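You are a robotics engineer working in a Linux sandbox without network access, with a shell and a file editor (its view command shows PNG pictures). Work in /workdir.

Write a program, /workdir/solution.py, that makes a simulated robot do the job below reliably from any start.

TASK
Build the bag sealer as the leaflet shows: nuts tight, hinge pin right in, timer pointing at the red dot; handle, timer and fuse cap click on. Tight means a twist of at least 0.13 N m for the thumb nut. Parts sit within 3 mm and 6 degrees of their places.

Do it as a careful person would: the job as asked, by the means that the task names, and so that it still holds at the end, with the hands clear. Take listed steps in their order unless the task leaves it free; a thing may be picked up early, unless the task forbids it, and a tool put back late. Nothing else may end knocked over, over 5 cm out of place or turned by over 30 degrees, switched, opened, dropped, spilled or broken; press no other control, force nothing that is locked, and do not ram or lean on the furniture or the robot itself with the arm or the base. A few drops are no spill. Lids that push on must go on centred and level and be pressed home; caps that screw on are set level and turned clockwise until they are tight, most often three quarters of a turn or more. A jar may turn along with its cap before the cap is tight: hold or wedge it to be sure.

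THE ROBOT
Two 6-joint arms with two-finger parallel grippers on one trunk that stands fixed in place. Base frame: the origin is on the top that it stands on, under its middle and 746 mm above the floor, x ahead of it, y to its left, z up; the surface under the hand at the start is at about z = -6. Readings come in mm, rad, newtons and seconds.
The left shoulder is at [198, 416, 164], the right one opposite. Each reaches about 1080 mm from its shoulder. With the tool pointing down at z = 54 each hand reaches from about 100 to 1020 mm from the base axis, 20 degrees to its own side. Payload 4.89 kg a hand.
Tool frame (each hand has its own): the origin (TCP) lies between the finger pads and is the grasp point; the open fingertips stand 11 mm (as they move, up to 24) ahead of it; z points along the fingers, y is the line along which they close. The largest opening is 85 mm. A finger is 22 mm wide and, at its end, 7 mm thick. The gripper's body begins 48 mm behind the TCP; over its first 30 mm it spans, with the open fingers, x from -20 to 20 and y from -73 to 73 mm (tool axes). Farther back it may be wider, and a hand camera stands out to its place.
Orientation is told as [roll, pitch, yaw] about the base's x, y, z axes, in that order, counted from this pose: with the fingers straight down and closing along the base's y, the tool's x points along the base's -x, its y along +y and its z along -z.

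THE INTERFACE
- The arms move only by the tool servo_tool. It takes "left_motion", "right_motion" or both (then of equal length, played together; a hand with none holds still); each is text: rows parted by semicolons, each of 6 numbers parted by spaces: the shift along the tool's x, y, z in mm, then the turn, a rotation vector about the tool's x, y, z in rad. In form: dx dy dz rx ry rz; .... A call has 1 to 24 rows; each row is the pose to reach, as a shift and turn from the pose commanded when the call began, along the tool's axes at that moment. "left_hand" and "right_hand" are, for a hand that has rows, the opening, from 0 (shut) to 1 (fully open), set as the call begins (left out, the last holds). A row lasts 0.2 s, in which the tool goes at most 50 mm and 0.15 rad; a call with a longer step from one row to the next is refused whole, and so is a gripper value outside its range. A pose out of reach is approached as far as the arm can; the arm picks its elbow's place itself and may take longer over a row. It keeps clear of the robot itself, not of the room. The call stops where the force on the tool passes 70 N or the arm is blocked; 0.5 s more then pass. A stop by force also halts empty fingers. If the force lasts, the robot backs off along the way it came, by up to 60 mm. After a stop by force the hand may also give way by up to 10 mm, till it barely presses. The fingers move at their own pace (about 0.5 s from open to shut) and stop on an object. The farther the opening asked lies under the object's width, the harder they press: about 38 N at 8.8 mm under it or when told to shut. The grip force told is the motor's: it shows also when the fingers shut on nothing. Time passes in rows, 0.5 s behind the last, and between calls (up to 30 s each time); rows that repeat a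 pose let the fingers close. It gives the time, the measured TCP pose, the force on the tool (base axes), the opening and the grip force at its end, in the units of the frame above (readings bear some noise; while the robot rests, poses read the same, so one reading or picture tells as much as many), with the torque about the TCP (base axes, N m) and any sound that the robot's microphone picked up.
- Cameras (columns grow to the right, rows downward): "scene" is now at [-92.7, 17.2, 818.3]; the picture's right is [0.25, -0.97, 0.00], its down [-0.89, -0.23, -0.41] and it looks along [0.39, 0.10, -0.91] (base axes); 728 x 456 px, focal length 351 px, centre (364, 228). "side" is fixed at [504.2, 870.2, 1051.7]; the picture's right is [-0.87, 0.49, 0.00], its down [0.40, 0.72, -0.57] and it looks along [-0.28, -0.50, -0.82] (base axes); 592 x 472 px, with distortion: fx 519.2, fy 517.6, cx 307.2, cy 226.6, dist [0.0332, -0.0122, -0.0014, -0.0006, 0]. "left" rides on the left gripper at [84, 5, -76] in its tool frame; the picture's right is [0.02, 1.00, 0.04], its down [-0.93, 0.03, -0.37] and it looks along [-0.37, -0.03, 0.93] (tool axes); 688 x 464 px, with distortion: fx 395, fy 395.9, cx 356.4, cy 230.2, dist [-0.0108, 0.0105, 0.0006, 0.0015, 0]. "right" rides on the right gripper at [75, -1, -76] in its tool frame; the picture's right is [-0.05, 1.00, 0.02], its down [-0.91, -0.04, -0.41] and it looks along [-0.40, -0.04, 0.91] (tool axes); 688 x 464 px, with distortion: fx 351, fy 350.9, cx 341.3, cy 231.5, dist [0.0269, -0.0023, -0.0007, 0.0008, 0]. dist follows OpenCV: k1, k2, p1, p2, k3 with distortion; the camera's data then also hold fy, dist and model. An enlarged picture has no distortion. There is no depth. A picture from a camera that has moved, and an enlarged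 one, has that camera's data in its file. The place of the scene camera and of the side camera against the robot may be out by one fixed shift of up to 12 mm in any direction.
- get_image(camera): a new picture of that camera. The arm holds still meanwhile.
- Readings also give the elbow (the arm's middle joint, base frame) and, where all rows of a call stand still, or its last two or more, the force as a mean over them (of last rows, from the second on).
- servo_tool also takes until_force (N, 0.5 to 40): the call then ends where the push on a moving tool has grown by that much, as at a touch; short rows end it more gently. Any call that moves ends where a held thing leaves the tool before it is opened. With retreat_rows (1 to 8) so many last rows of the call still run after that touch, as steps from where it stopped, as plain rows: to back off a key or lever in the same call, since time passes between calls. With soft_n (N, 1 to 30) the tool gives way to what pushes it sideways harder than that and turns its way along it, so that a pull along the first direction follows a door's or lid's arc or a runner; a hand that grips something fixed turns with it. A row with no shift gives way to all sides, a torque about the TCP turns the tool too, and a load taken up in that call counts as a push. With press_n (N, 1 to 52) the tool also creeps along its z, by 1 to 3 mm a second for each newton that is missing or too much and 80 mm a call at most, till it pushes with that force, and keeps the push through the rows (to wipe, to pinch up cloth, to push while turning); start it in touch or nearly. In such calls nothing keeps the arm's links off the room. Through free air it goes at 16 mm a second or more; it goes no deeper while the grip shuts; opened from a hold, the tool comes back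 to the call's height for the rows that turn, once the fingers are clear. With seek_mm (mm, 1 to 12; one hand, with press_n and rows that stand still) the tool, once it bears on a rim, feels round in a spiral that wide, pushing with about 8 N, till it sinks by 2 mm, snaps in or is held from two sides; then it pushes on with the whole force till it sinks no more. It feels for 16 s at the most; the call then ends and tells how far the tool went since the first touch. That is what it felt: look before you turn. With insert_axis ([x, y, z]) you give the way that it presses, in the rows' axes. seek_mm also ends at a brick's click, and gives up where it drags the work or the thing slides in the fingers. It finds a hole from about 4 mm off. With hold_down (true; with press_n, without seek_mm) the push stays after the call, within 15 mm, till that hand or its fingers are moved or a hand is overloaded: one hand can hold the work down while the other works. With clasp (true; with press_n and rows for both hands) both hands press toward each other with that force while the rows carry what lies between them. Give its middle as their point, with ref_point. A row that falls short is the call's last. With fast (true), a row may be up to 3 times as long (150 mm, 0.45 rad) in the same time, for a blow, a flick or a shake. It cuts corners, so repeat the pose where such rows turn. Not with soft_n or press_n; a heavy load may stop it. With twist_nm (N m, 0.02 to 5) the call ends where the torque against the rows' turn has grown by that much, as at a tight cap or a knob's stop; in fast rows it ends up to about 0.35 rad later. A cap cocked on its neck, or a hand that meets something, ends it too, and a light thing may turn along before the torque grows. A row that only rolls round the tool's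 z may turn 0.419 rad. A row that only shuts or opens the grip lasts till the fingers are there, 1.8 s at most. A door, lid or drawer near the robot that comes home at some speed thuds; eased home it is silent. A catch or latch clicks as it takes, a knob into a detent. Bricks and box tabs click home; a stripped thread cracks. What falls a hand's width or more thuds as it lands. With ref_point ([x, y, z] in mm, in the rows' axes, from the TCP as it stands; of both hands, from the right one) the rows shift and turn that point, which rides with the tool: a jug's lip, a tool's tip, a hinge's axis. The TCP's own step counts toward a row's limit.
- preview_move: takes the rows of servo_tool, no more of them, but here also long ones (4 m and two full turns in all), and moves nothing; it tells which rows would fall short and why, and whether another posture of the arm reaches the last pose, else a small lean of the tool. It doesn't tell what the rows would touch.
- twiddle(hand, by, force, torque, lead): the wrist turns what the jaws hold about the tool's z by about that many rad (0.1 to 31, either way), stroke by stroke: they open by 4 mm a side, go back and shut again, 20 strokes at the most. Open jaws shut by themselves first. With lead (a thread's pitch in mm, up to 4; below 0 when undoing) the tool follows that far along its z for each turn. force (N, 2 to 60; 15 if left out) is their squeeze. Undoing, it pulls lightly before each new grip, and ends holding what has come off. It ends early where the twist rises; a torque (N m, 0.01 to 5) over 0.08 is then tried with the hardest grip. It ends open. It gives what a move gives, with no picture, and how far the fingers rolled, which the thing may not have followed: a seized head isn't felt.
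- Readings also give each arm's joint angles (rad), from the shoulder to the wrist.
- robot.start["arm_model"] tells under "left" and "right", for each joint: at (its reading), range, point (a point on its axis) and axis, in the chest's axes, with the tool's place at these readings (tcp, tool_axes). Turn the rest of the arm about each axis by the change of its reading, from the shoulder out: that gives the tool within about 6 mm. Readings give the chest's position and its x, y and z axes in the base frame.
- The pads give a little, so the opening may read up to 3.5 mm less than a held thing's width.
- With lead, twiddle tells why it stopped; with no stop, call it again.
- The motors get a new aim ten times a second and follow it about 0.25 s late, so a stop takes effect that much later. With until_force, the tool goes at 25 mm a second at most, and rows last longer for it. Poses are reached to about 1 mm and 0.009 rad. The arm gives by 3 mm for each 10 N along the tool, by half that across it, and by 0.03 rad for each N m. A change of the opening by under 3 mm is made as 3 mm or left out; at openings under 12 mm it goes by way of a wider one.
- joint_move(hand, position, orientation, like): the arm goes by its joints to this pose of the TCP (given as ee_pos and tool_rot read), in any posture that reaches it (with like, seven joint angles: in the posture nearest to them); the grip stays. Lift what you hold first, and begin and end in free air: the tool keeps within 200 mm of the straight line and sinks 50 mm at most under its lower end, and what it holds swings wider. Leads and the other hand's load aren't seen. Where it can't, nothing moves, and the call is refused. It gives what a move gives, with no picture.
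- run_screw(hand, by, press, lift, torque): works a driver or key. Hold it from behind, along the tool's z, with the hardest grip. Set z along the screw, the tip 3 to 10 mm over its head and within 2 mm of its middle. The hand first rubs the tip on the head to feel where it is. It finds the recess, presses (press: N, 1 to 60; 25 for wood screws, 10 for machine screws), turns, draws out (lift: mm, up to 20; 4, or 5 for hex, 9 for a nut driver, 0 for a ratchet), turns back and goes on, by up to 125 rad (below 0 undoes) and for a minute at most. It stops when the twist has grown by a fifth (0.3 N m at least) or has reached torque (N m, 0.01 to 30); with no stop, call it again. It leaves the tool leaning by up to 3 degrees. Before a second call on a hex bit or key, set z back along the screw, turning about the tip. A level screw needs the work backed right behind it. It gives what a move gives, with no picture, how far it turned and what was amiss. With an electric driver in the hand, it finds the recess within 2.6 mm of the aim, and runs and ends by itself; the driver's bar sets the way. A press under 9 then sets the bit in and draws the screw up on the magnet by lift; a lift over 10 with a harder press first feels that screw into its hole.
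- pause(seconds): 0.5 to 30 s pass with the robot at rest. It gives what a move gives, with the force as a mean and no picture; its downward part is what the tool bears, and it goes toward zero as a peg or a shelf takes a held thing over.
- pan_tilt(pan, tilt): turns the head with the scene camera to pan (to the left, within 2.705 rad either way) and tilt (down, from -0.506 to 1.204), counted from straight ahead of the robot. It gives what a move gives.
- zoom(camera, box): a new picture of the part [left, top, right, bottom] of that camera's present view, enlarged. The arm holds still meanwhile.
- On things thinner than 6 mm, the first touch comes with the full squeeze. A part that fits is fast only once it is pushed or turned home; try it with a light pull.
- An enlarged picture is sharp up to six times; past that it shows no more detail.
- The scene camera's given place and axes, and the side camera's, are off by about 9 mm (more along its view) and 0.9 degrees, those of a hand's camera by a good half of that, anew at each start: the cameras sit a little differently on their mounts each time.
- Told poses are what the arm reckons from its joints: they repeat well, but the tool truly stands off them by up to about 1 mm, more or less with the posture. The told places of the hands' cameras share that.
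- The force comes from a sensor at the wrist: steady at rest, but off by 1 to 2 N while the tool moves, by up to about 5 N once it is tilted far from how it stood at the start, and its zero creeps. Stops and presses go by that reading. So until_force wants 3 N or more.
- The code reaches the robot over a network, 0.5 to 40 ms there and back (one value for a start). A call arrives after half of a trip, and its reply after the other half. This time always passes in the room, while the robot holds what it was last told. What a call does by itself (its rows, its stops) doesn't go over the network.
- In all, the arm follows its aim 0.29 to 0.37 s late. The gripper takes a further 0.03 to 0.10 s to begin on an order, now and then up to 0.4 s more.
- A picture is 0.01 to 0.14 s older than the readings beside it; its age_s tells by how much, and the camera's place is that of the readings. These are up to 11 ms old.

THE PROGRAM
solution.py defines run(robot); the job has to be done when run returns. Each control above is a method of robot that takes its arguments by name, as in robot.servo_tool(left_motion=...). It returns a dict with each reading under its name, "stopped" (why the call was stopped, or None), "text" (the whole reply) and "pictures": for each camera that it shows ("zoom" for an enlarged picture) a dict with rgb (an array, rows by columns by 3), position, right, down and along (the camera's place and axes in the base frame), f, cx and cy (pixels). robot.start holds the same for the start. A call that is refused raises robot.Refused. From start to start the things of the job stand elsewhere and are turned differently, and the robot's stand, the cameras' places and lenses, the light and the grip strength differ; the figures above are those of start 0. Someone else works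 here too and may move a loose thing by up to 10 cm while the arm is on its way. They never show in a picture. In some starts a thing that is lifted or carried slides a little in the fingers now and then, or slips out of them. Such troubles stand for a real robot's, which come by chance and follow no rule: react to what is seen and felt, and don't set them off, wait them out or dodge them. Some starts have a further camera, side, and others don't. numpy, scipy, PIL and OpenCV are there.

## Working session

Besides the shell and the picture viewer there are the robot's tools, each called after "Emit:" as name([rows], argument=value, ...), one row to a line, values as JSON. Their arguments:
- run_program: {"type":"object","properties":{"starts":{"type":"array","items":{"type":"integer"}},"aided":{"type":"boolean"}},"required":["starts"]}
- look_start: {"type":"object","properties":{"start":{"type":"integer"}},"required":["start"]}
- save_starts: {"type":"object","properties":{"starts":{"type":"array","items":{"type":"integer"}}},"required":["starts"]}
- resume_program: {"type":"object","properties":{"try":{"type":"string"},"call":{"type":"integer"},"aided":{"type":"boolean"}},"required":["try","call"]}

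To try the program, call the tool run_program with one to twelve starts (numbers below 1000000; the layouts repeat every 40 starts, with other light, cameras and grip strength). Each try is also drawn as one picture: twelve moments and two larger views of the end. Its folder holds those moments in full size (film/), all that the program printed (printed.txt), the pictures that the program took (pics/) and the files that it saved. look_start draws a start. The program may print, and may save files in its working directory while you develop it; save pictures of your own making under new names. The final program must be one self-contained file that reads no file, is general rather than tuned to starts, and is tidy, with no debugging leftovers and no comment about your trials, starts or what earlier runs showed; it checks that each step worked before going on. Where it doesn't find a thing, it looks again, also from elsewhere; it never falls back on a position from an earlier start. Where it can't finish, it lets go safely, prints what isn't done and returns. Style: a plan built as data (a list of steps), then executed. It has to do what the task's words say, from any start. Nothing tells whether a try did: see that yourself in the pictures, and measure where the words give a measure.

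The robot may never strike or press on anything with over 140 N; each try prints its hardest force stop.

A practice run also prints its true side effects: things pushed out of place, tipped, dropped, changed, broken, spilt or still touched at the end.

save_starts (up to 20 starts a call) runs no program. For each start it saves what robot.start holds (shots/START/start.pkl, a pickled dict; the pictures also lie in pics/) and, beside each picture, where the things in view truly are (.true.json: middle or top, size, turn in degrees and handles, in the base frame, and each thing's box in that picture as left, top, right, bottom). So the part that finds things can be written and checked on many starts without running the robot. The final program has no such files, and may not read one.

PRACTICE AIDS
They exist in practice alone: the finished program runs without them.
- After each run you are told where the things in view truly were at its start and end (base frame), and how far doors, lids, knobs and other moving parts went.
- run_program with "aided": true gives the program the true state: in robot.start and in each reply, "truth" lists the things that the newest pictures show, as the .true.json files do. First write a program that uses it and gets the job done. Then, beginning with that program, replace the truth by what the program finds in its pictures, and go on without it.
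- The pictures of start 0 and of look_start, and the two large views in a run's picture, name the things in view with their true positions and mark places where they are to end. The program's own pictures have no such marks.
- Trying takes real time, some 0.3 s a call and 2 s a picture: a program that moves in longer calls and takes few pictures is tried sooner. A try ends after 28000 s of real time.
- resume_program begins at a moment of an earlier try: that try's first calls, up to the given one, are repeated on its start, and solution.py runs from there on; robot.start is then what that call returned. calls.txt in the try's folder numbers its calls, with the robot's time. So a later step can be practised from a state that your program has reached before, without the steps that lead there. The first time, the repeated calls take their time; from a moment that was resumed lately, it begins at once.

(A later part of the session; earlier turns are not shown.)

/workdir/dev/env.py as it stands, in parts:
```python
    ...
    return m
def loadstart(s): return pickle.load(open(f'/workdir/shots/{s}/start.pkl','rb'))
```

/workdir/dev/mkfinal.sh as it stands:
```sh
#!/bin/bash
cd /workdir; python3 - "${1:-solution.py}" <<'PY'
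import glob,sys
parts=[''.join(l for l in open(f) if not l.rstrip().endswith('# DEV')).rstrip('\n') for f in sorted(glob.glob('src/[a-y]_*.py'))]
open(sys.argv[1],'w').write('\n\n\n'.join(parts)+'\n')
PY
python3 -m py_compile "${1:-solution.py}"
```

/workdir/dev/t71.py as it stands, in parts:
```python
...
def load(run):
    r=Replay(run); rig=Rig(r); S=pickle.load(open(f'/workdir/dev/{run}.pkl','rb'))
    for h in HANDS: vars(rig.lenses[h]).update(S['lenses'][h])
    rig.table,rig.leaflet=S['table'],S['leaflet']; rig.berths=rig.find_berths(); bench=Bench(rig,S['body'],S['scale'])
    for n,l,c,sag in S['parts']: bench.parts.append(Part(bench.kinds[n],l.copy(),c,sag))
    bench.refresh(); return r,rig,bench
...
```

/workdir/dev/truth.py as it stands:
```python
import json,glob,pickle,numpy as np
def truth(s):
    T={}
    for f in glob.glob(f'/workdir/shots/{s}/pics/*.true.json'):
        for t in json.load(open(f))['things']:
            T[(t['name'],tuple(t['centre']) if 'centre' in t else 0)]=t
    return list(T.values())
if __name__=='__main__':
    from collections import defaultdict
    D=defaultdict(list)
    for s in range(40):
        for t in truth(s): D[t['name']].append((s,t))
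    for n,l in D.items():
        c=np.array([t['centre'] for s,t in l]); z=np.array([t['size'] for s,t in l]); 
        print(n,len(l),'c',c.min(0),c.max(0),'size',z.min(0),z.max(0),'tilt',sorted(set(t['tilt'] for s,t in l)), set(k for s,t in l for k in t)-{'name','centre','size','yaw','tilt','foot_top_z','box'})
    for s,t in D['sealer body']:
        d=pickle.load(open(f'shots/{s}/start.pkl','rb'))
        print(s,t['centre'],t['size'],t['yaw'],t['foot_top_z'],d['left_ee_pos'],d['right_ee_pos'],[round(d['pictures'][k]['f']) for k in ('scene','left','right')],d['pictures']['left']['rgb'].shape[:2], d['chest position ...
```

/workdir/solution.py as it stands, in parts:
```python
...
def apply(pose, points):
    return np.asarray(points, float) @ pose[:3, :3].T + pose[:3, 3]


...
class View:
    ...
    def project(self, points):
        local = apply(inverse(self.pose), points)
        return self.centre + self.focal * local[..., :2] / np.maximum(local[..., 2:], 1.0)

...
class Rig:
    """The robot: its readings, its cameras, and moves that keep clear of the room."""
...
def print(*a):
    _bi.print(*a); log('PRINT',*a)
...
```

Emit:
run_program(starts=[596,676,716])

```text
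start 596: the program ran to its end; ended at 1009 s after 751 calls; force stops 0; side effects: none; picture: runs/035_start596/film.png
truly, at the start (base frame, mm): sealer body middle [335.0, -19.0, 45.0], turned -167.0 degrees; insulating bar middle [280.0, -201.0, 19.0], turned 168.0 degrees; heating strip middle [369.0, 223.0, 16.0], turned 179.0 degrees; non-stick cover middle [291.0, -267.0, 16.0], turned -10.0 degrees; clamp strip middle [370.0, 303.0, 16.0], turned -4.0 degrees; clamp strip middle [372.0, 258.0, 16.0], turned 174.0 degrees; ceramic fuse middle [364.0, 334.0, 21.0], turned 31.0 degrees; pressure arm middle [288.0, -406.0, 18.0], turned -13.0 degrees; hinge pin middle [500.0, 330.0, 12.0], turned -92.0 degrees; thumb nut middle [210.0, 395.0, 3.0], turned -132.0 degrees; thumb nut middle [297.0, 386.0, 11.0], turned -132.0 degrees; thumb nut middle [327.0, 358.0, 11.0], turned 164.0 degrees; thumb nut middle [362.0, 450.0, 3.0], turned 23.0 degrees; fuse cap middle [435.0, 395.0, 17.0], turned 40.0 degrees; timer knob middle [249.0, 424.0, 14.0], turned -77.0 degrees; arm handle middle [501.0, 199.0, 21.0], turned -53.0 degrees
truly, at the end (base frame, mm): sealer body middle [335.0, -19.0, 45.0], turned -167.0 degrees; insulating bar middle [362.0, -32.0, 50.0], turned -167.0 degrees; heating strip middle [362.0, -32.0, 58.0], turned -167.0 degrees; non-stick cover middle [362.0, -32.0, 55.0], turned 13.0 degrees; clamp strip middle [370.0, 303.0, 16.0], turned -4.0 degrees; clamp strip middle [357.0, -9.0, 55.0], turned -167.0 degrees; ceramic fuse middle [364.0, 334.0, 21.0], turned 31.0 degrees; pressure arm middle [288.0, -408.0, 18.0], turned -11.0 degrees; hinge pin middle [500.0, 330.0, 12.0], turned -92.0 degrees; thumb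 nut middle [210.0, 395.0, 3.0], turned -132.0 degrees; thumb nut middle [297.0, 386.0, 11.0], turned -132.0 degrees; thumb nut middle [327.0, 358.0, 11.0], turned 164.0 degrees; thumb nut middle [362.0, 450.0, 3.0], turned 23.0 degrees; fuse cap middle [435.0, 395.0, 17.0], turned 40.0 degrees; timer knob middle [249.0, 424.0, 14.0], turned -77.0 degrees; arm handle middle [501.0, 199.0, 21.0], turned -53.0 degrees
LAID insulating bar
insulating bar: the fingers met something beside it
insulating bar: the fingers met something beside it
insulating bar: the fingers met something beside it
insulating bar: the fingers met something beside it
insulating bar: the fingers cannot get round the insulating bar as it lies
LAID heating strip
heating strip: the fingers met something beside it
heating strip: the fingers met something beside it
heating strip: the fingers met something beside it
heating strip: the right arm fell short of its way
heating strip: the fingers cannot get round the heating strip as it lies
non-stick cover: it is no longer where it was seen
LAID clamp strip
clamp strip: the fingers met something beside it
clamp strip: the fingers met something beside it
clamp strip: the fingers met something beside it
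Not done: clamp strip, thumb nut, thumb nut, thumb nut, thumb nut, ceramic fuse, fuse cap, timer knob, pressure arm, hinge pin, arm handle

start 676: the program ran to its end; ended at 890 s after 668 calls; force stops 0; side effects: none; picture: runs/035_start676/film.png
truly, at the start (base frame, mm): sealer body middle [335.0, -19.0, 45.0], turned -167.0 degrees; insulating bar middle [280.0, -201.0, 19.0], turned 168.0 degrees; heating strip middle [369.0, 223.0, 16.0], turned 179.0 degrees; non-stick cover middle [291.0, -267.0, 16.0], turned -10.0 degrees; clamp strip middle [370.0, 303.0, 16.0], turned -4.0 degrees; clamp strip middle [372.0, 258.0, 16.0], turned 174.0 degrees; ceramic fuse middle [364.0, 334.0, 21.0], turned 31.0 degrees; pressure arm middle [288.0, -406.0, 18.0], turned -13.0 degrees; hinge pin middle [500.0, 330.0, 12.0], turned -92.0 degrees; thumb nut middle [210.0, 395.0, 3.0], turned -132.0 degrees; thumb nut middle [297.0, 386.0, 11.0], turned -132.0 degrees; thumb nut middle [327.0, 358.0, 11.0], turned 164.0 degrees; thumb nut middle [362.0, 450.0, 3.0], turned 23.0 degrees; fuse cap middle [435.0, 395.0, 17.0], turned 40.0 degrees; timer knob middle [249.0, 424.0, 14.0], turned -77.0 degrees; arm handle middle [501.0, 199.0, 21.0], turned -53.0 degrees
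truly, at the end (base frame, mm): sealer body middle [335.0, -19.0, 45.0], turned -167.0 degrees; insulating bar middle [362.0, -32.0, 50.0], turned -167.0 degrees; heating strip middle [362.0, -32.0, 58.0], turned -167.0 degrees; non-stick cover middle [362.0, -32.0, 55.0], turned 13.0 degrees; clamp strip middle [370.0, 303.0, 16.0], turned -4.0 degrees; clamp strip middle [357.0, -10.0, 55.0], turned -167.0 degrees; ceramic fuse middle [364.0, 334.0, 21.0], turned 31.0 degrees; pressure arm middle [288.0, -408.0, 18.0], turned -12.0 degrees; hinge pin middle [500.0, 330.0, 12.0], turned -92.0 degrees; thumb nut middle [210.0, 395.0, 3.0], turned -132.0 degrees; thumb nut middle [297.0, 386.0, 11.0], turned -132.0 degrees; thumb nut middle [327.0, 358.0, 11.0], turned 164.0 degrees; thumb nut middle [362.0, 450.0, 3.0], turned 23.0 degrees; fuse cap middle [435.0, 395.0, 17.0], turned 40.0 degrees; timer knob middle [249.0, 424.0, 14.0], turned -77.0 degrees; arm handle middle [501.0, 199.0, 21.0], turned -53.0 degrees
LAID insulating bar
insulating bar: the fingers met something beside it
insulating bar: the fingers met something beside it
insulating bar: the fingers met something beside it
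insulating bar: the fingers met something beside it
insulating bar: the fingers cannot get round the insulating bar as it lies
LAID heating strip
heating strip: the fingers cannot get round the heating strip as it lies
non-stick cover: it is no longer where it was seen
LAID clamp strip
clamp strip: the fingers met something beside it
Not done: clamp strip, thumb nut, thumb nut, thumb nut, thumb nut, ceramic fuse, fuse cap, timer knob, pressure arm, hinge pin, arm handle

start 716: the program ran to its end; ended at 1151 s after 833 calls; force stops 0; side effects: none; picture: runs/035_start716/film.png
truly, at the start (base frame, mm): sealer body middle [335.0, -19.0, 45.0], turned -167.0 degrees; insulating bar middle [280.0, -201.0, 19.0], turned 168.0 degrees; heating strip middle [369.0, 223.0, 16.0], turned 179.0 degrees; non-stick cover middle [291.0, -267.0, 16.0], turned -10.0 degrees; clamp strip middle [370.0, 303.0, 16.0], turned -4.0 degrees; clamp strip middle [372.0, 258.0, 16.0], turned 174.0 degrees; ceramic fuse middle [364.0, 334.0, 21.0], turned 31.0 degrees; pressure arm middle [288.0, -406.0, 18.0], turned -13.0 degrees; hinge pin middle [500.0, 330.0, 12.0], turned -92.0 degrees; thumb nut middle [210.0, 395.0, 3.0], turned -132.0 degrees; thumb nut middle [297.0, 386.0, 11.0], turned -132.0 degrees; thumb nut middle [327.0, 358.0, 11.0], turned 164.0 degrees; thumb nut middle [362.0, 450.0, 3.0], turned 23.0 degrees; fuse cap middle [435.0, 395.0, 17.0], turned 40.0 degrees; timer knob middle [249.0, 424.0, 14.0], turned -77.0 degrees; arm handle middle [501.0, 199.0, 21.0], turned -53.0 degrees
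truly, at the end (base frame, mm): sealer body middle [335.0, -19.0, 45.0], turned -167.0 degrees; insulating bar middle [362.0, -32.0, 50.0], turned -167.0 degrees; heating strip middle [362.0, -32.0, 58.0], turned 13.0 degrees; non-stick cover middle [362.0, -33.0, 55.0], turned 13.0 degrees; clamp strip middle [370.0, 303.0, 16.0], turned -4.0 degrees; clamp strip middle [357.0, -10.0, 55.0], turned -167.0 degrees; ceramic fuse middle [364.0, 334.0, 21.0], turned 31.0 degrees; pressure arm middle [288.0, -406.0, 18.0], turned -13.0 degrees; hinge pin middle [500.0, 330.0, 12.0], turned -92.0 degrees; thumb nut middle [210.0, 395.0, 3.0], turned -132.0 degrees; thumb nut middle [297.0, 386.0, 11.0], turned -132.0 degrees; thumb nut middle [327.0, 358.0, 11.0], turned 164.0 degrees; thumb nut middle [362.0, 450.0, 3.0], turned 23.0 degrees; fuse cap middle [435.0, 395.0, 17.0], turned 40.0 degrees; timer knob middle [249.0, 424.0, 14.0], turned -77.0 degrees; arm handle middle [501.0, 199.0, 21.0], turned -53.0 degrees
LAID insulating bar
insulating bar: the fingers met something beside it
insulating bar: the fingers met something beside it
insulating bar: the fingers met something beside it
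insulating bar: the fingers met something beside it
insulating bar: the fingers cannot get round the insulating bar as it lies
LAID heating strip
heating strip: the fingers met something beside it
heating strip: the fingers met something beside it
heating strip: the fingers met something beside it
heating strip: the fingers met something beside it
heating strip: the fingers cannot get round the heating strip as it lies
non-stick cover: it is no longer where it was seen
LAID clamp strip
clamp strip: the fingers met something beside it
clamp strip: the fingers met something beside it
clamp strip: the fingers met something beside it
clamp strip: the fingers met something beside it
clamp strip: the fingers cannot get round the clamp strip as it lies
Not done: clamp strip, thumb nut, thumb nut, thumb nut, thumb nut, ceramic fuse, fuse cap, timer knob, pressure arm, hinge pin, arm handle
```

```bash
cd /workdir; dev/mkfinal.sh; wc solution.py; grep -n -E "DEV|log\(|TAG|_G\b|_B\b|open\(|pickle|truth|start [0-9]|trial" solution.py; python3 -m pyflakes solution.py 2>&1 | head; awk 'length>132' solution.py | wc -l; python3 - <<'E'
import ast,builtins,re
src=open('/workdir/solution.py').read(); t=ast.parse(src)
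defined=set(dir(builtins))
for n in ast.walk(t):
    if isinstance(n,(ast.FunctionDef,ast.ClassDef)): defined.add(n.name)
    elif isinstance(n,ast.Name) and isinstance(n.ctx,ast.Store): defined.add(n.id)
    elif isinstance(n,ast.arg): defined.add(n.arg)
    elif isinstance(n,ast.alias): defined.add((n.asname or n.name).split('.')[0])
    elif isinstance(n,ast.ExceptHandler) and n.name: defined.add(n.name)
print('undefined',{n.id for n in ast.walk(t) if isinstance(n,ast.Name) and n.id not in defined})
print('unused',[n.name for n in ast.walk(t) if isinstance(n,(ast.FunctionDef,ast.ClassDef)) and len(re.findall(r'\b'+n.name+r'\b',src))<2])
print('unused consts',[x for x in set(re.findall(r'\b[A-Z][A-Z_]{2,}\b',src)) if len(re.findall(r'\b'+x+r'\b',src))<2])
E
sed -n 1,30p solution.py; ls runs | sed -E 's/.*start//' | sort -n | uniq | tr '\n' ' '
```

```text
  2562  16538 128573 solution.py
650:    return np.log((colours[..., 0] + 8) / (colours[..., 2] + 8))
691:    pale = np.log(sample(view.tones(0.7), view.project(pairs))[..., 2] + 8)
1477:        colours = np.log(sample(view.tones(1), view.project(points)) + 8)
1497:    inner, outer = np.log(sample(view.tones(1), view.project(rims[:, seen])) + 8)
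1543:    colours, softer = (np.log(cv2.GaussianBlur(np.float32(view.rgb), (0, 0), blur) + 8) for blur in (0.7, 1.4))
1742:        changes = seen * np.float32(np.gradient(np.log(sample(view.tones(2), view.project(points)) + 8), axis=(0, 1)))
python3.13: No module named pyflakes
0
undefined set()
unused ['run']
unused consts ['TCP', 'INTER_CUBIC', 'BORDER_CONSTANT', 'INTER_LINEAR']
"""Builds the bag sealer of the leaflet with two arms and their hand cameras.

The steps are listed in PLAN, near the end. Parts are found by colour, then placed exactly by fitting edge models
to the pictures; each step is checked by sight, force or sound before the next begins.
Lengths are in mm, angles in rad; a pose is a 4 x 4 matrix in the base frame.
"""
import itertools
from contextlib import suppress
from dataclasses import dataclass, field
from functools import cached_property, lru_cache, partial

import cv2
import numpy as np
from scipy import ndimage
from scipy.optimize import least_squares
from scipy.spatial import ConvexHull
from scipy.spatial.transform import Rotation

PI = np.pi
EX, EY, EZ = np.eye(3)
HANDS = ("left", "right")
OTHER = {"left": "right", "right": "left"}


class Trouble(Exception):
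    """A step has not worked; the message tells what was seen or felt."""


# ---------------------------------------------------------------- geometry

0 1 3 5 6 7 8 9 11 14 17 18 20 24 28 120 121 122 128 130 132 133 138 139 145 148 159 201 205 206 207 208 210 212 214 217 219 237 239 240 242 244 245 249 253 255 256 258 259 277 279 300 301 302 303 306 307 309 310 311 312 400 414 415 416 420 421 422 423 425 426 427 428 429 430 433 434 435 436 438 441 442 444 445 446 448 451 452 457 459 469 470 471 472 473 474 475 476 477 478 479 486 488 497 520 521 522 523 524 525 527 529 530 531 532 533 534 535 536 538 539 540 541 542 543 544 545 546 547 548 549 550 551 552 553 554 555 556 557 558 559 560 561 562 563 564 565 566 596 636 676 716 
```

```bash
cd /workdir; cat src/k_fit.py; cat dev/chk.py; ls shots | sort -n | tr '\n' ' '
```

```text
# ---------------------------------------------------------------- watching the work with both cameras

def watch(bench, hand, kind, pose, poses):
    """Put the other hand's camera where it sees the part at this pose from another side than the working hand's."""
    rig, watcher = bench.rig, OTHER[hand]
    needed, foci = rig.sweep(hand, [rig.pose(hand), *poses]), apply(pose, kind.foci)
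    points = (foci[:, None] + circle(3 * EZ, EZ, 9, 6)[0]).reshape(-1, 3)
    blinds = [(finger_shape(rig.gap(hand), 0), poses[0]), (bench.shape, bench.body)]
    bulk = rig.bulk(hand, joints_for(hand, poses[0]))
    centre, own_eye = foci.mean(0), place_of(poses[0] @ rig.mount(hand))
    options = []
    for view in [rig.pose(watcher)] + [rig.aimed(watcher, centre, distance, yaw, pitch) for distance in (230, 300, 400)
                                       for yaw in np.arange(16) * PI / 8 for pitch in (-0.3, -0.55, -0.75)]:
        joints, eye = joints_for(watcher, view), place_of(view @ rig.mount(watcher))
        if joints is not None:
            seen = rig.frames(watcher, view, points) & in_sight(eye, points, blinds + [(finger_shape(FULL_GAP, 4), view)], bulk)
            spread = norm(np.cross(*unit(np.array([eye - centre, own_eye - centre]) @ pose[:3, :3] * (kind.round, 1, 1))))
            effort = np.abs(joints - rig.joints(watcher)).max()
            cost = norm(eye - centre) / 1500 + 0.04 * effort + 0.05 * (effort > 0.02) + 0.4 * max(joints[0] - 0.55, 0)
            options.append((seen.mean() ** 1.5 * min(spread, 0.85) - cost, view))
    for _, view in sorted(options, key=lambda option: -option[0]):
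        if rig.ease(watcher, [view]) > 12 and ball_gap(rig.balls(watcher, joints_for(watcher, view)), needed) > 32:
            clear, way, _ = rig.route(watcher, view, needed, 15)
            if clear >= 0:
                rig.follow(watcher, way, FULL_GAP, settle=1)
                return
    rig.make_way(watcher, needed)


def both_views(bench, hand, part):
    """Close-ups of a part on or over the body by both cameras, which the body itself brings into agreement."""
    rig, views = bench.rig, []
    bench.body[2, 3] = bench.height
    for eye, slack in ((OTHER[hand], (3, 3, 1, 0.002, 0.002, 0.008)), (hand, (0.6, 0.6, 0.25, 0, 0, 0.0007))):
        if not rig.frames(eye, rig.pose(eye), apply(bench.pose(part), [part.kind.shape.middle, *part.kind.foci])).any():
            continue
        own = close_ups(bench, eye, part.kind, bench.pose(part), 12) + [rig.look(eye, bench.on_body(LANDMARKS), 30)]
        fit = fit_edges(bench.shape, bench.body, own, slack, (3, 1.5, 0.8, 0.5, 0.35), 1.0, bench.things()[1:])
        log("  body", eye, fit.score, fit.count, offset(bench.body, fit.pose) * (1, 1, 1, 57, 57, 57))  # DEV
        if fit.score < (0.45 if fit.count > 500 else 0.33) and fit.count > 100:
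            bench.body = find_body(bench, OTHER[hand])
            bench.refresh()
            raise Trouble("the body no longer stands where it stood")
        if eye == hand:
            bench.body = fit.pose
        else:
            moved, play = offset(bench.body, fit.pose) * (1, 1, 0, 0, 0, 1), np.array([0.8, 0.8, 0, 0, 0, 0.0025])
            bench.body = nudged(bench.body, moved - np.clip(moved, -play, play))
        for view in own:
            view.pose = bench.body @ inverse(fit.pose) @ view.pose
        views += own
    return views


def follow_base(bench, base, views):
    """Note how the fitted part that is to take another has shifted within its play."""
    pose = bench.pose(base)
    fit = fit_edges(base.kind.shape, pose, views, (1, 2, 1, 0, 0.004, 0.008), (3, 1.5, 0.8, 0.5, 0.35), 1.0,
                    bench.things(but=base), pose[:3, :3])
    log("  base", fit.score, fit.count, offset(pose, fit.pose) * (1, 1, 1, 57, 57, 57))  # DEV
    if fit.score > 0.45:
        bench.put(base, fit.pose)


def measure(bench, part, step, guesses=()):
    """See where the part is, in the fingers or on the body: near where it was or a guess has it. Tells whether it shows."""
    kind, views = part.kind, both_views(bench, part.hand, part)
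    if step.on:
        follow_base(bench, bench.base(step), views)
    pose, tool, blinds = bench.pose(part), bench.rig.pose(part.hand), bench.things(but=part)
    fit = fit_held(kind, [pose, *guesses], tool, views, blinds)
    if kind.round and views and norm(views[0].eye - views[-1].eye) < 20:      # one camera alone does not tell the distance
        ray = unit(apply(pose, kind.shape.middle) - views[0].eye)
        fit.pose = shift(*-(offset(pose, fit.pose)[:3] @ ray) * ray) @ fit.pose
    axes = tool[:3, :3]  # DEV
    log("  part", fit.score, fit.weakest, fit.count, np.r_[offset(pose, fit.pose)[:3] @ axes, 57 * offset(pose, fit.pose)[3:] @ axes], fit.sag)  # DEV
    if fit.score > 0.35:
        part.sag = fit.sag
        bench.put(part, oriented(kind, fit.pose, views, blinds))
    return fit.score > 0.35


def nearest_twin(kind, pose):
    return max(kind.twins, key=lambda twin: np.trace(inverse(twin) @ pose))


def misfit(bench, part, step):
    """How the part stands off its seat: how far sideways and how high at the worst of its foci, and by what turn."""
    local = inverse(bench.seat(step)) @ bench.pose(part)
    twin = nearest_twin(part.kind, local)
    shifts = apply(local, sagged(part.kind.foci, part.sag)) - apply(twin, part.kind.foci)
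    angles = turn_of(local @ inverse(twin)) * (1, 1, not part.kind.spins)
    log("  misfit", shifts.ravel(), np.degrees(angles))  # DEV
    return norm(shifts[:, :2]).max(), shifts[:, 2].max(), angles


def inspect(bench, part, step, proud=1.3):
    """Look how a part that has been let go sits; if it seems askew or more than so much proud, look anew from elsewhere."""
    rig, seat, pose = bench.rig, bench.seat(step), bench.pose(part)
    middle = apply(pose, part.kind.shape.middle)
    over = (middle - apply(seat, part.kind.shape.middle)) @ seat[:3, 2]
    guesses = [seat @ nearest_twin(part.kind, inverse(seat) @ pose)]
    guesses += [shift(*-sunk * seat[:3, 2]) @ pose for sunk in np.arange(over - 4, 2, -4)]
    if part.hand and rig.gap(part.hand) > 5 and norm(place_of(rig.pose(part.hand)) - middle) < 100 and (
            measure(bench, part, step, guesses)):
        aside, high, angles = misfit(bench, part, step)
        if aside < 2 and high < proud and norm(angles) < 0.06:
            return aside, high, angles
    part.hand = look_down(bench, middle, 200 if part.kind.round else 260)
    watch(bench, part.hand, part.kind, pose, [rig.pose(part.hand)])
    if not measure(bench, part, step, [pose, *guesses]):
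        bench.forget(part)
        raise Trouble("it does not show where it should be")
    return misfit(bench, part, step)


# ---------------------------------------------------------------- setting a part in

FINE, FINE_ROUND = (0.22, 0.22, 0.6, 0.003, 0.003, 0.0018), (0.25, 0.25, 0.35, 0.006, 0.006, 0.006)
OVER_ALL = 112.0        # a height that clears all of the body


def set_in(bench, part, step, twin):
    """Carry the held part to its seat, line it up by sight, lower it till it bears or the fingers must stop, and let go."""
    rig, hand, kind = bench.rig, part.carrier, part.kind
    part.hand = hand

    def seated(height):
        return bench.seat(step) @ shift(z=height) @ twin

    def tool(height):
        return seated(height) @ inverse(part.local)

    def height():
        return (place_of(rig.pose(hand)) - place_of(tool(0))) @ axis

    def lower(goal):
        return rig.push(hand, (goal - height()) * axis, 5) if height() > goal + 0.7 else 0.0

    def sight():
        expected = tool(0)
        if not measure(bench, part, step):
            raise Trouble("it does not show in the fingers")
        if norm(offset(expected, tool(0))[3:]) > 0.12:
            raise Trouble("it has swung in the fingers")

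    entry, axis = step.entry * bench.scale, bench.seat(step)[:3, 2]
    hover = entry + step.margin
    over_all = raised(tool(hover), max(bench.on_body(OVER_ALL * EZ)[2] - seated(hover)[2, 3], 20))
    rig.travel(hand, over_all, then=[tool(0)], settle=0)
    watch(bench, hand, kind, seated(hover), [tool(hover), tool(0), raised(tool(0), 70)])
    sight()
    rig.move(hand, tool(hover + max(part.sag, 0)), stride=12, settle=1)
    sight()
    short = seating(bench, step, hand, part.local, rig.gap(hand), twins=[twin])[2]
    if short is None:
        raise Trouble("it has slid in the fingers")
    short, hover = np.clip(short - 1, 0, step.safe * bench.scale), hover + max(part.sag, 0)
    rig.land(hand, tool(hover), place_of(seated(hover)), FINE_ROUND if kind.round else FINE)
    if kind.shape.limp:
        lower(entry + part.sag - 2)
        rig.wiggle(hand, -2 * axis)
    if lower(short) > 2.5 and height() > step.bears + 2.5:
        log("STUCK", step.name, height())  # DEV
        rig.wiggle(hand, -1.2 * axis)
        if lower(short) > 2.5 and height() > step.bears + 2.5:
            stuck = height()
            if rig.push(hand, 5 * axis, 9, 1.0) < 2:       # else it is caught, as a nut by its thread
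                rig.move(hand, tool(hover + 2), stride=8)
                raise Trouble(f"it bears {stuck:.0f} mm short of its seat")
    log("SET IN", step.name, "short", short, "height", height())  # DEV
    if step.push:
        rig.bear(hand, -axis, step.push, lambda: rig.clicks > 0 or height() < short + 1)
        log("PUSHED", height(), rig.clicks)  # DEV
    if step.slide:
        rig.push(hand, step.slide * bench.body[:3, 0], 4, 1.2)
    let_go(bench, part, "body")


def deliver(bench, part, step):
    """Seat the held part; if its grip does not allow that or has failed twice, pass it on or lay it down."""
    rig, hand = bench.rig, part.carrier
    part.tries += 1
    if part.tries <= 3:
        twin = seating(bench, step, hand, part.local, rig.gap(hand))[1]
        if twin is not None:
            return set_in(bench, part, step, twin)
        places = [place for place in EXCHANGES if rig.dice.random() * part.tries < 1]
        _, pose, choice = handing(bench, step, hand, part.local, rig.gap(hand), places=places)
        log("handing", None if pose is None else (place_of(pose), yaw_of(pose), choice.cost))  # DEV
        if choice:
            giving = pose @ inverse(part.local)
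            rig.travel(hand, giving, then=[giving @ shift(z=-70)])
            return pick(bench, part, choice)
    set_down(bench, part, step)
import sys, numpy as np
N='bar strip cover clamp clamp fuse arm pin nut nut nut nut cap knob handle'.split()
# middles relative to the body's middle, in model units
REF=dict(bar=[(-24,20,5.5)],strip=[(-24,20,14)],cover=[(-24,20,10.5)],clamp=[(-24,-5,11),(-24,45,11)],fuse=[(-127,-44,22.7)],arm=[(-4.5,20,36.3)],pin=[(125,15,35)],
  nut=[(x,y,20) for x in(-95,47) for y in(-5,45)],cap=[(-127,-44,30.5)],knob=[(-24,-39,16.5)],handle=[(-116,20,62.5)])
for line in sys.stdin:
    if not line.strip(): continue
    v=list(map(float,line.split())); s=int(v[0]); P=np.reshape(v[1:],(-1,4)); b=P[0]; a=np.radians(b[3])
    R=np.array([[np.cos(a),np.sin(a),0],[-np.sin(a),np.cos(a),0],[0,0,1]]); L=(P[1:,:3]-b[:3])@R.T
    sc=(L[7,0]-L[12,0])/252
    E=np.array([min((l-sc*np.array(r) for r in REF[n]),key=np.linalg.norm) for n,l in zip(N,L)])
    d=np.linalg.norm(E,axis=1); w=d.argmax()
    ya={n:abs((y-b[3]+p/2)%p-p/2) for n,y in zip(N,P[1:,3]) for p in [dict(bar=180,strip=180,cover=180,clamp=180,arm=360,knob=360,pin=360).get(n)] if p}
    print(s,'scale %.3f'%sc,'worst %.1f'%d[w],N[w],E[w].round(1),'| max dz %.1f'%abs(E[:,2]).max(),'pin out %.1f'%-E[7,1],'| yaw',max(ya.values()),max(ya,key=ya.get))
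0 1 2 3 4 5 6 7 8 9 10 11 12 13 14 15 16 17 18 19 20 21 22 23 24 25 26 27 28 29 30 31 32 33 34 35 36 37 38 39 40 46 48 86 300 301 302 303 304 305 306 307 308 309 310 311 312 313 314 315 316 317 318 319 320 321 322 323 324 325 326 327 328 329 330 331 332 333 334 335 336 337 338 339 520 555 556 1046 5002 
```

```bash
cd /workdir; cp solution.py old/final_d.py; rm -rf old/src_d; cp -r src old/src_d; python3 - <<'E'
import json,glob,cv2,numpy as np
ims=[]
for s in [0,1,2,3,4,5,6,7,8,9,10,11,300,301,302,303,304,305,306,307,308,309,310,311]:
    best=None
    for f in glob.glob(f'shots/{s}/pics/*.true.json'):
        t=json.load(open(f)); L=t if isinstance(t,list) else t.get('things',t)
        for o in L:
            if 'leaflet' in str(o.get('name','')):
                b=o['box']; a=(b[2]-b[0])*(b[3]-b[1])
                if best is None or a>best[0]: best=(a,f.replace('.true.json','.png'),b)
    if best:
        im=cv2.imread(best[1]); b=[max(int(v),0) for v in best[2]]
        c=cv2.resize(im[b[1]:b[3],b[0]:b[2]],(400,240),interpolation=cv2.INTER_CUBIC); cv2.putText(c,str(s),(3,20),0,.7,(0,0,255),2); ims.append(c)
print(len(ims))
ims=ims[:16]
cv2.imwrite('/tmp/leaf.png',np.vstack([np.hstack(ims[i:i+4]) for i in range(0,len(ims)-len(ims)%4,4)]))
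E
```

```text
Traceback (most recent call last):
  File "<stdin>", line 9, in <module>
KeyError: 'box'
```

View /tmp/leaf.png

```text
The path /tmp/leaf.png does not exist. Please provide a valid path.
```

```bash
cd /workdir; python3 - <<'E'
import json,glob,cv2,numpy as np
ims=[]
for s in list(range(40))+list(range(300,340)):
    best=None
    for f in glob.glob(f'shots/{s}/pics/*.true.json'):
        t=json.load(open(f)); L=t if isinstance(t,list) else t.get('things',t)
        for o in L:
            if 'leaflet' in str(o.get('name','')):
                k=[k for k in o if 'box' in k or 'pix' in k]
                if not k: print(o); raise SystemExit
                b=o[k[0]]; a=(b[2]-b[0])*(b[3]-b[1])
                if best is None or a>best[0]: best=(a,f.replace('.true.json','.png'),b)
    if best:
        im=cv2.imread(best[1]); b=[max(int(v),0) for v in best[2]]
        c=cv2.resize(im[b[1]:b[3],b[0]:b[2]],(400,240),interpolation=cv2.INTER_CUBIC); cv2.putText(c,str(s),(3,20),0,.7,(0,0,255),2); ims.append((best[0],c))
print(len(ims))
ims=[c for _,c in sorted(ims,key=lambda x:-x[0])[:16]]
cv2.imwrite('/tmp/leaf.png',np.vstack([np.hstack(ims[i:i+4]) for i in range(0,len(ims)-len(ims)%4,4)]))
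E
grep -il leaflet dev/*.py | head; ls /tmp/*leaf* pics 2>/dev/null | head -20
```

```text
{'name': 'leaflet', 'centre': [588.0, -55.0, 127.0], 'size': [420.0, 193.0, 265.0], 'yaw': -82.0, 'tilt': 0, 'foot_top_z': [-5.0, 260.0]}
dev/rs.py
dev/sv.py
dev/t2.py
dev/t20.py
dev/t22.py
dev/t32.py
dev/t34.py
dev/t35.py
dev/t36.py
dev/t37.py
pics:
m1.png
m2.png
m3.png
```

```bash
cd /workdir; ls shots/0/pics; head -c 600 shots/0/pics/000_scene.true.json; echo; python3 - <<'E'
import json
t=json.load(open('/workdir/shots/0/pics/000_scene.true.json')); print(type(t), list(t) if isinstance(t,dict) else '')
E
grep -n "def find_leaflet" -A22 solution.py; cat dev/t2.py | head -30
```

```text
000_left.json
000_left.png
000_left.true.json
000_right.json
000_right.png
000_right.true.json
000_scene.json
000_scene.png
000_scene.true.json
000_side.json
000_side.png
000_side.true.json
{"time_s": 0.0, "things": [{"name": "sealer body", "centre": [275.0, 157.0, 42.0], "size": [283.0, 117.0, 97.0], "yaw": 40.0, "tilt": 0, "foot_top_z": [-6.0, 91.0], "box": [305, 153, 396, 270]}, {"name": "insulating bar", "centre": [192.0, -113.0, 15.0], "size": [189.0, 13.0, 11.0], "yaw": -6.0, "tilt": 0, "foot_top_z": [10.0, 21.0], "box": [435, 231, 463, 307]}, {"name": "heating strip", "centre": [356.0, 377.0, 12.0], "size": [221.0, 13.0, 5.0], "yaw": -172.0, "tilt": 0, "foot_top_z": [10.0, 14.0], "box": [267, 132, 290, 202]}, {"name": "non-stick cover", "centre": [201.0, -178.0, 12.0], "si
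<class 'dict'> ['time_s', 'things']
683:def find_leaflet(view, table):
684-    """The leaflet's pose, with its origin in the middle of its lower edge: a pale sheet on the wood."""
685-    rim = [((x, y, 5 + 1.52 * x), (0, np.sign(y), 0)) for y in (-210, 210) for x in range(0, 60, 4)]
686-    rim += [((0, y, 5), (-0.6, 0, -0.8)) for y in range(-200, 201, 10)]
687-    points, outward = np.array(rim, float).transpose(1, 0, 2)
688-    poses = [table @ level((x, y, 0), yaw) for x in range(-270, -130, 5) for y in range(-200, 201, 8)
689-             for yaw in np.radians(np.arange(-7.5, 8, 1.5))]
690-    pairs = np.array([[apply(pose, points + side * outward) for side in (-5, 7)] for pose in poses])
691-    pale = np.log(sample(view.tones(0.7), view.project(pairs))[..., 2] + 8)
692-    return poses[int(np.clip(pale[:, 0] - pale[:, 1], -0.3, 0.8).sum(1).argmax())]
693-
694-
695-# ---------------------------------------------------------------- moving and looking
696-
697-FULL_GAP = 85.0
698-ROW_SHIFT, ROW_TURN, ROWS_PER_CALL = 44.0, 0.14, 24
699-LEAST_STEP = np.array([1, 1, 1, 0.009, 0.009, 0.009])       # the arm makes no smaller step along any base axis
700-PARKING = [np.array([swing, lift, bend, lift + bend, PI / 2, 0.0])
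701-           for swing in (-2.3, -1.8, -1.4, -1.0, -0.7, -0.45, -0.2, 0.05, 0.3, 0.6)
702-           for lift, bend in ((0.0, 1.75), (-0.3, 1.95), (-0.25, 1.6), (0.25, 1.5))]
703-HEIGHTS = (0, 130, 180, 240, 330)
704-FAR_AWAY = np.array([[0.0, 0.0, -1000.0, 1.0]])
705-
from truth import *
for s in range(40):
    T=truth(s)
    tz=[t for t in T if t['name']=='sealer body'][0]['foot_top_z'][0]
    print(s,'tz',tz,[ (t['name'],t['centre'],t['yaw'],t['tilt'],t['foot_top_z'][0]-tz) for t in T if (t['tilt']>2 and t['name']!='hinge pin')], 'ontable:',[t['name'] for t in T if t['foot_top_z'][0]-tz<4 and t['name'] not in('sealer body','leaflet')])
```

```bash
cd /workdir; cat > dev/t75.py <<'E'
import sys,pickle,cv2,numpy as np
sys.path.insert(0,'/workdir')
from solution import *
from multiprocessing import Pool
def one(s):
    st=pickle.load(open(f'/workdir/shots/{s}/start.pkl','rb')); p=st['pictures']['scene']
    class R: start=st
    r=Rig(R)
    u,v=np.meshgrid(np.linspace(215,-215,430),np.linspace(168,-3,300))
    P=apply(r.leaflet,np.stack([v,u,5+1.52*v],-1))
    px=np.float32(r.scene.project(P))
    return cv2.remap(p['rgb'][...,::-1].copy(),px[...,0],px[...,1],cv2.INTER_CUBIC)
S=list(range(40))+list(range(300,340))
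with Pool(4) as pool: ims=pool.map(one,S)
pickle.dump((S,ims),open('/tmp/leaf.pkl','wb'))
o=sorted(range(len(S)),key=lambda i:-(ims[i].min(2)>90).mean())[:20]
out=[]
for i in o:
    c=ims[i].copy(); cv2.putText(c,str(S[i]),(3,20),0,.7,(0,0,255),2); out.append(c)
cv2.imwrite('/tmp/leaf.png',np.vstack([np.hstack(out[i:i+4]) for i in range(0,20,4)]))
E
time python3 dev/t75.py
```

```text
real	0m36.539s
user	1m4.891s
sys	0m5.009s
```

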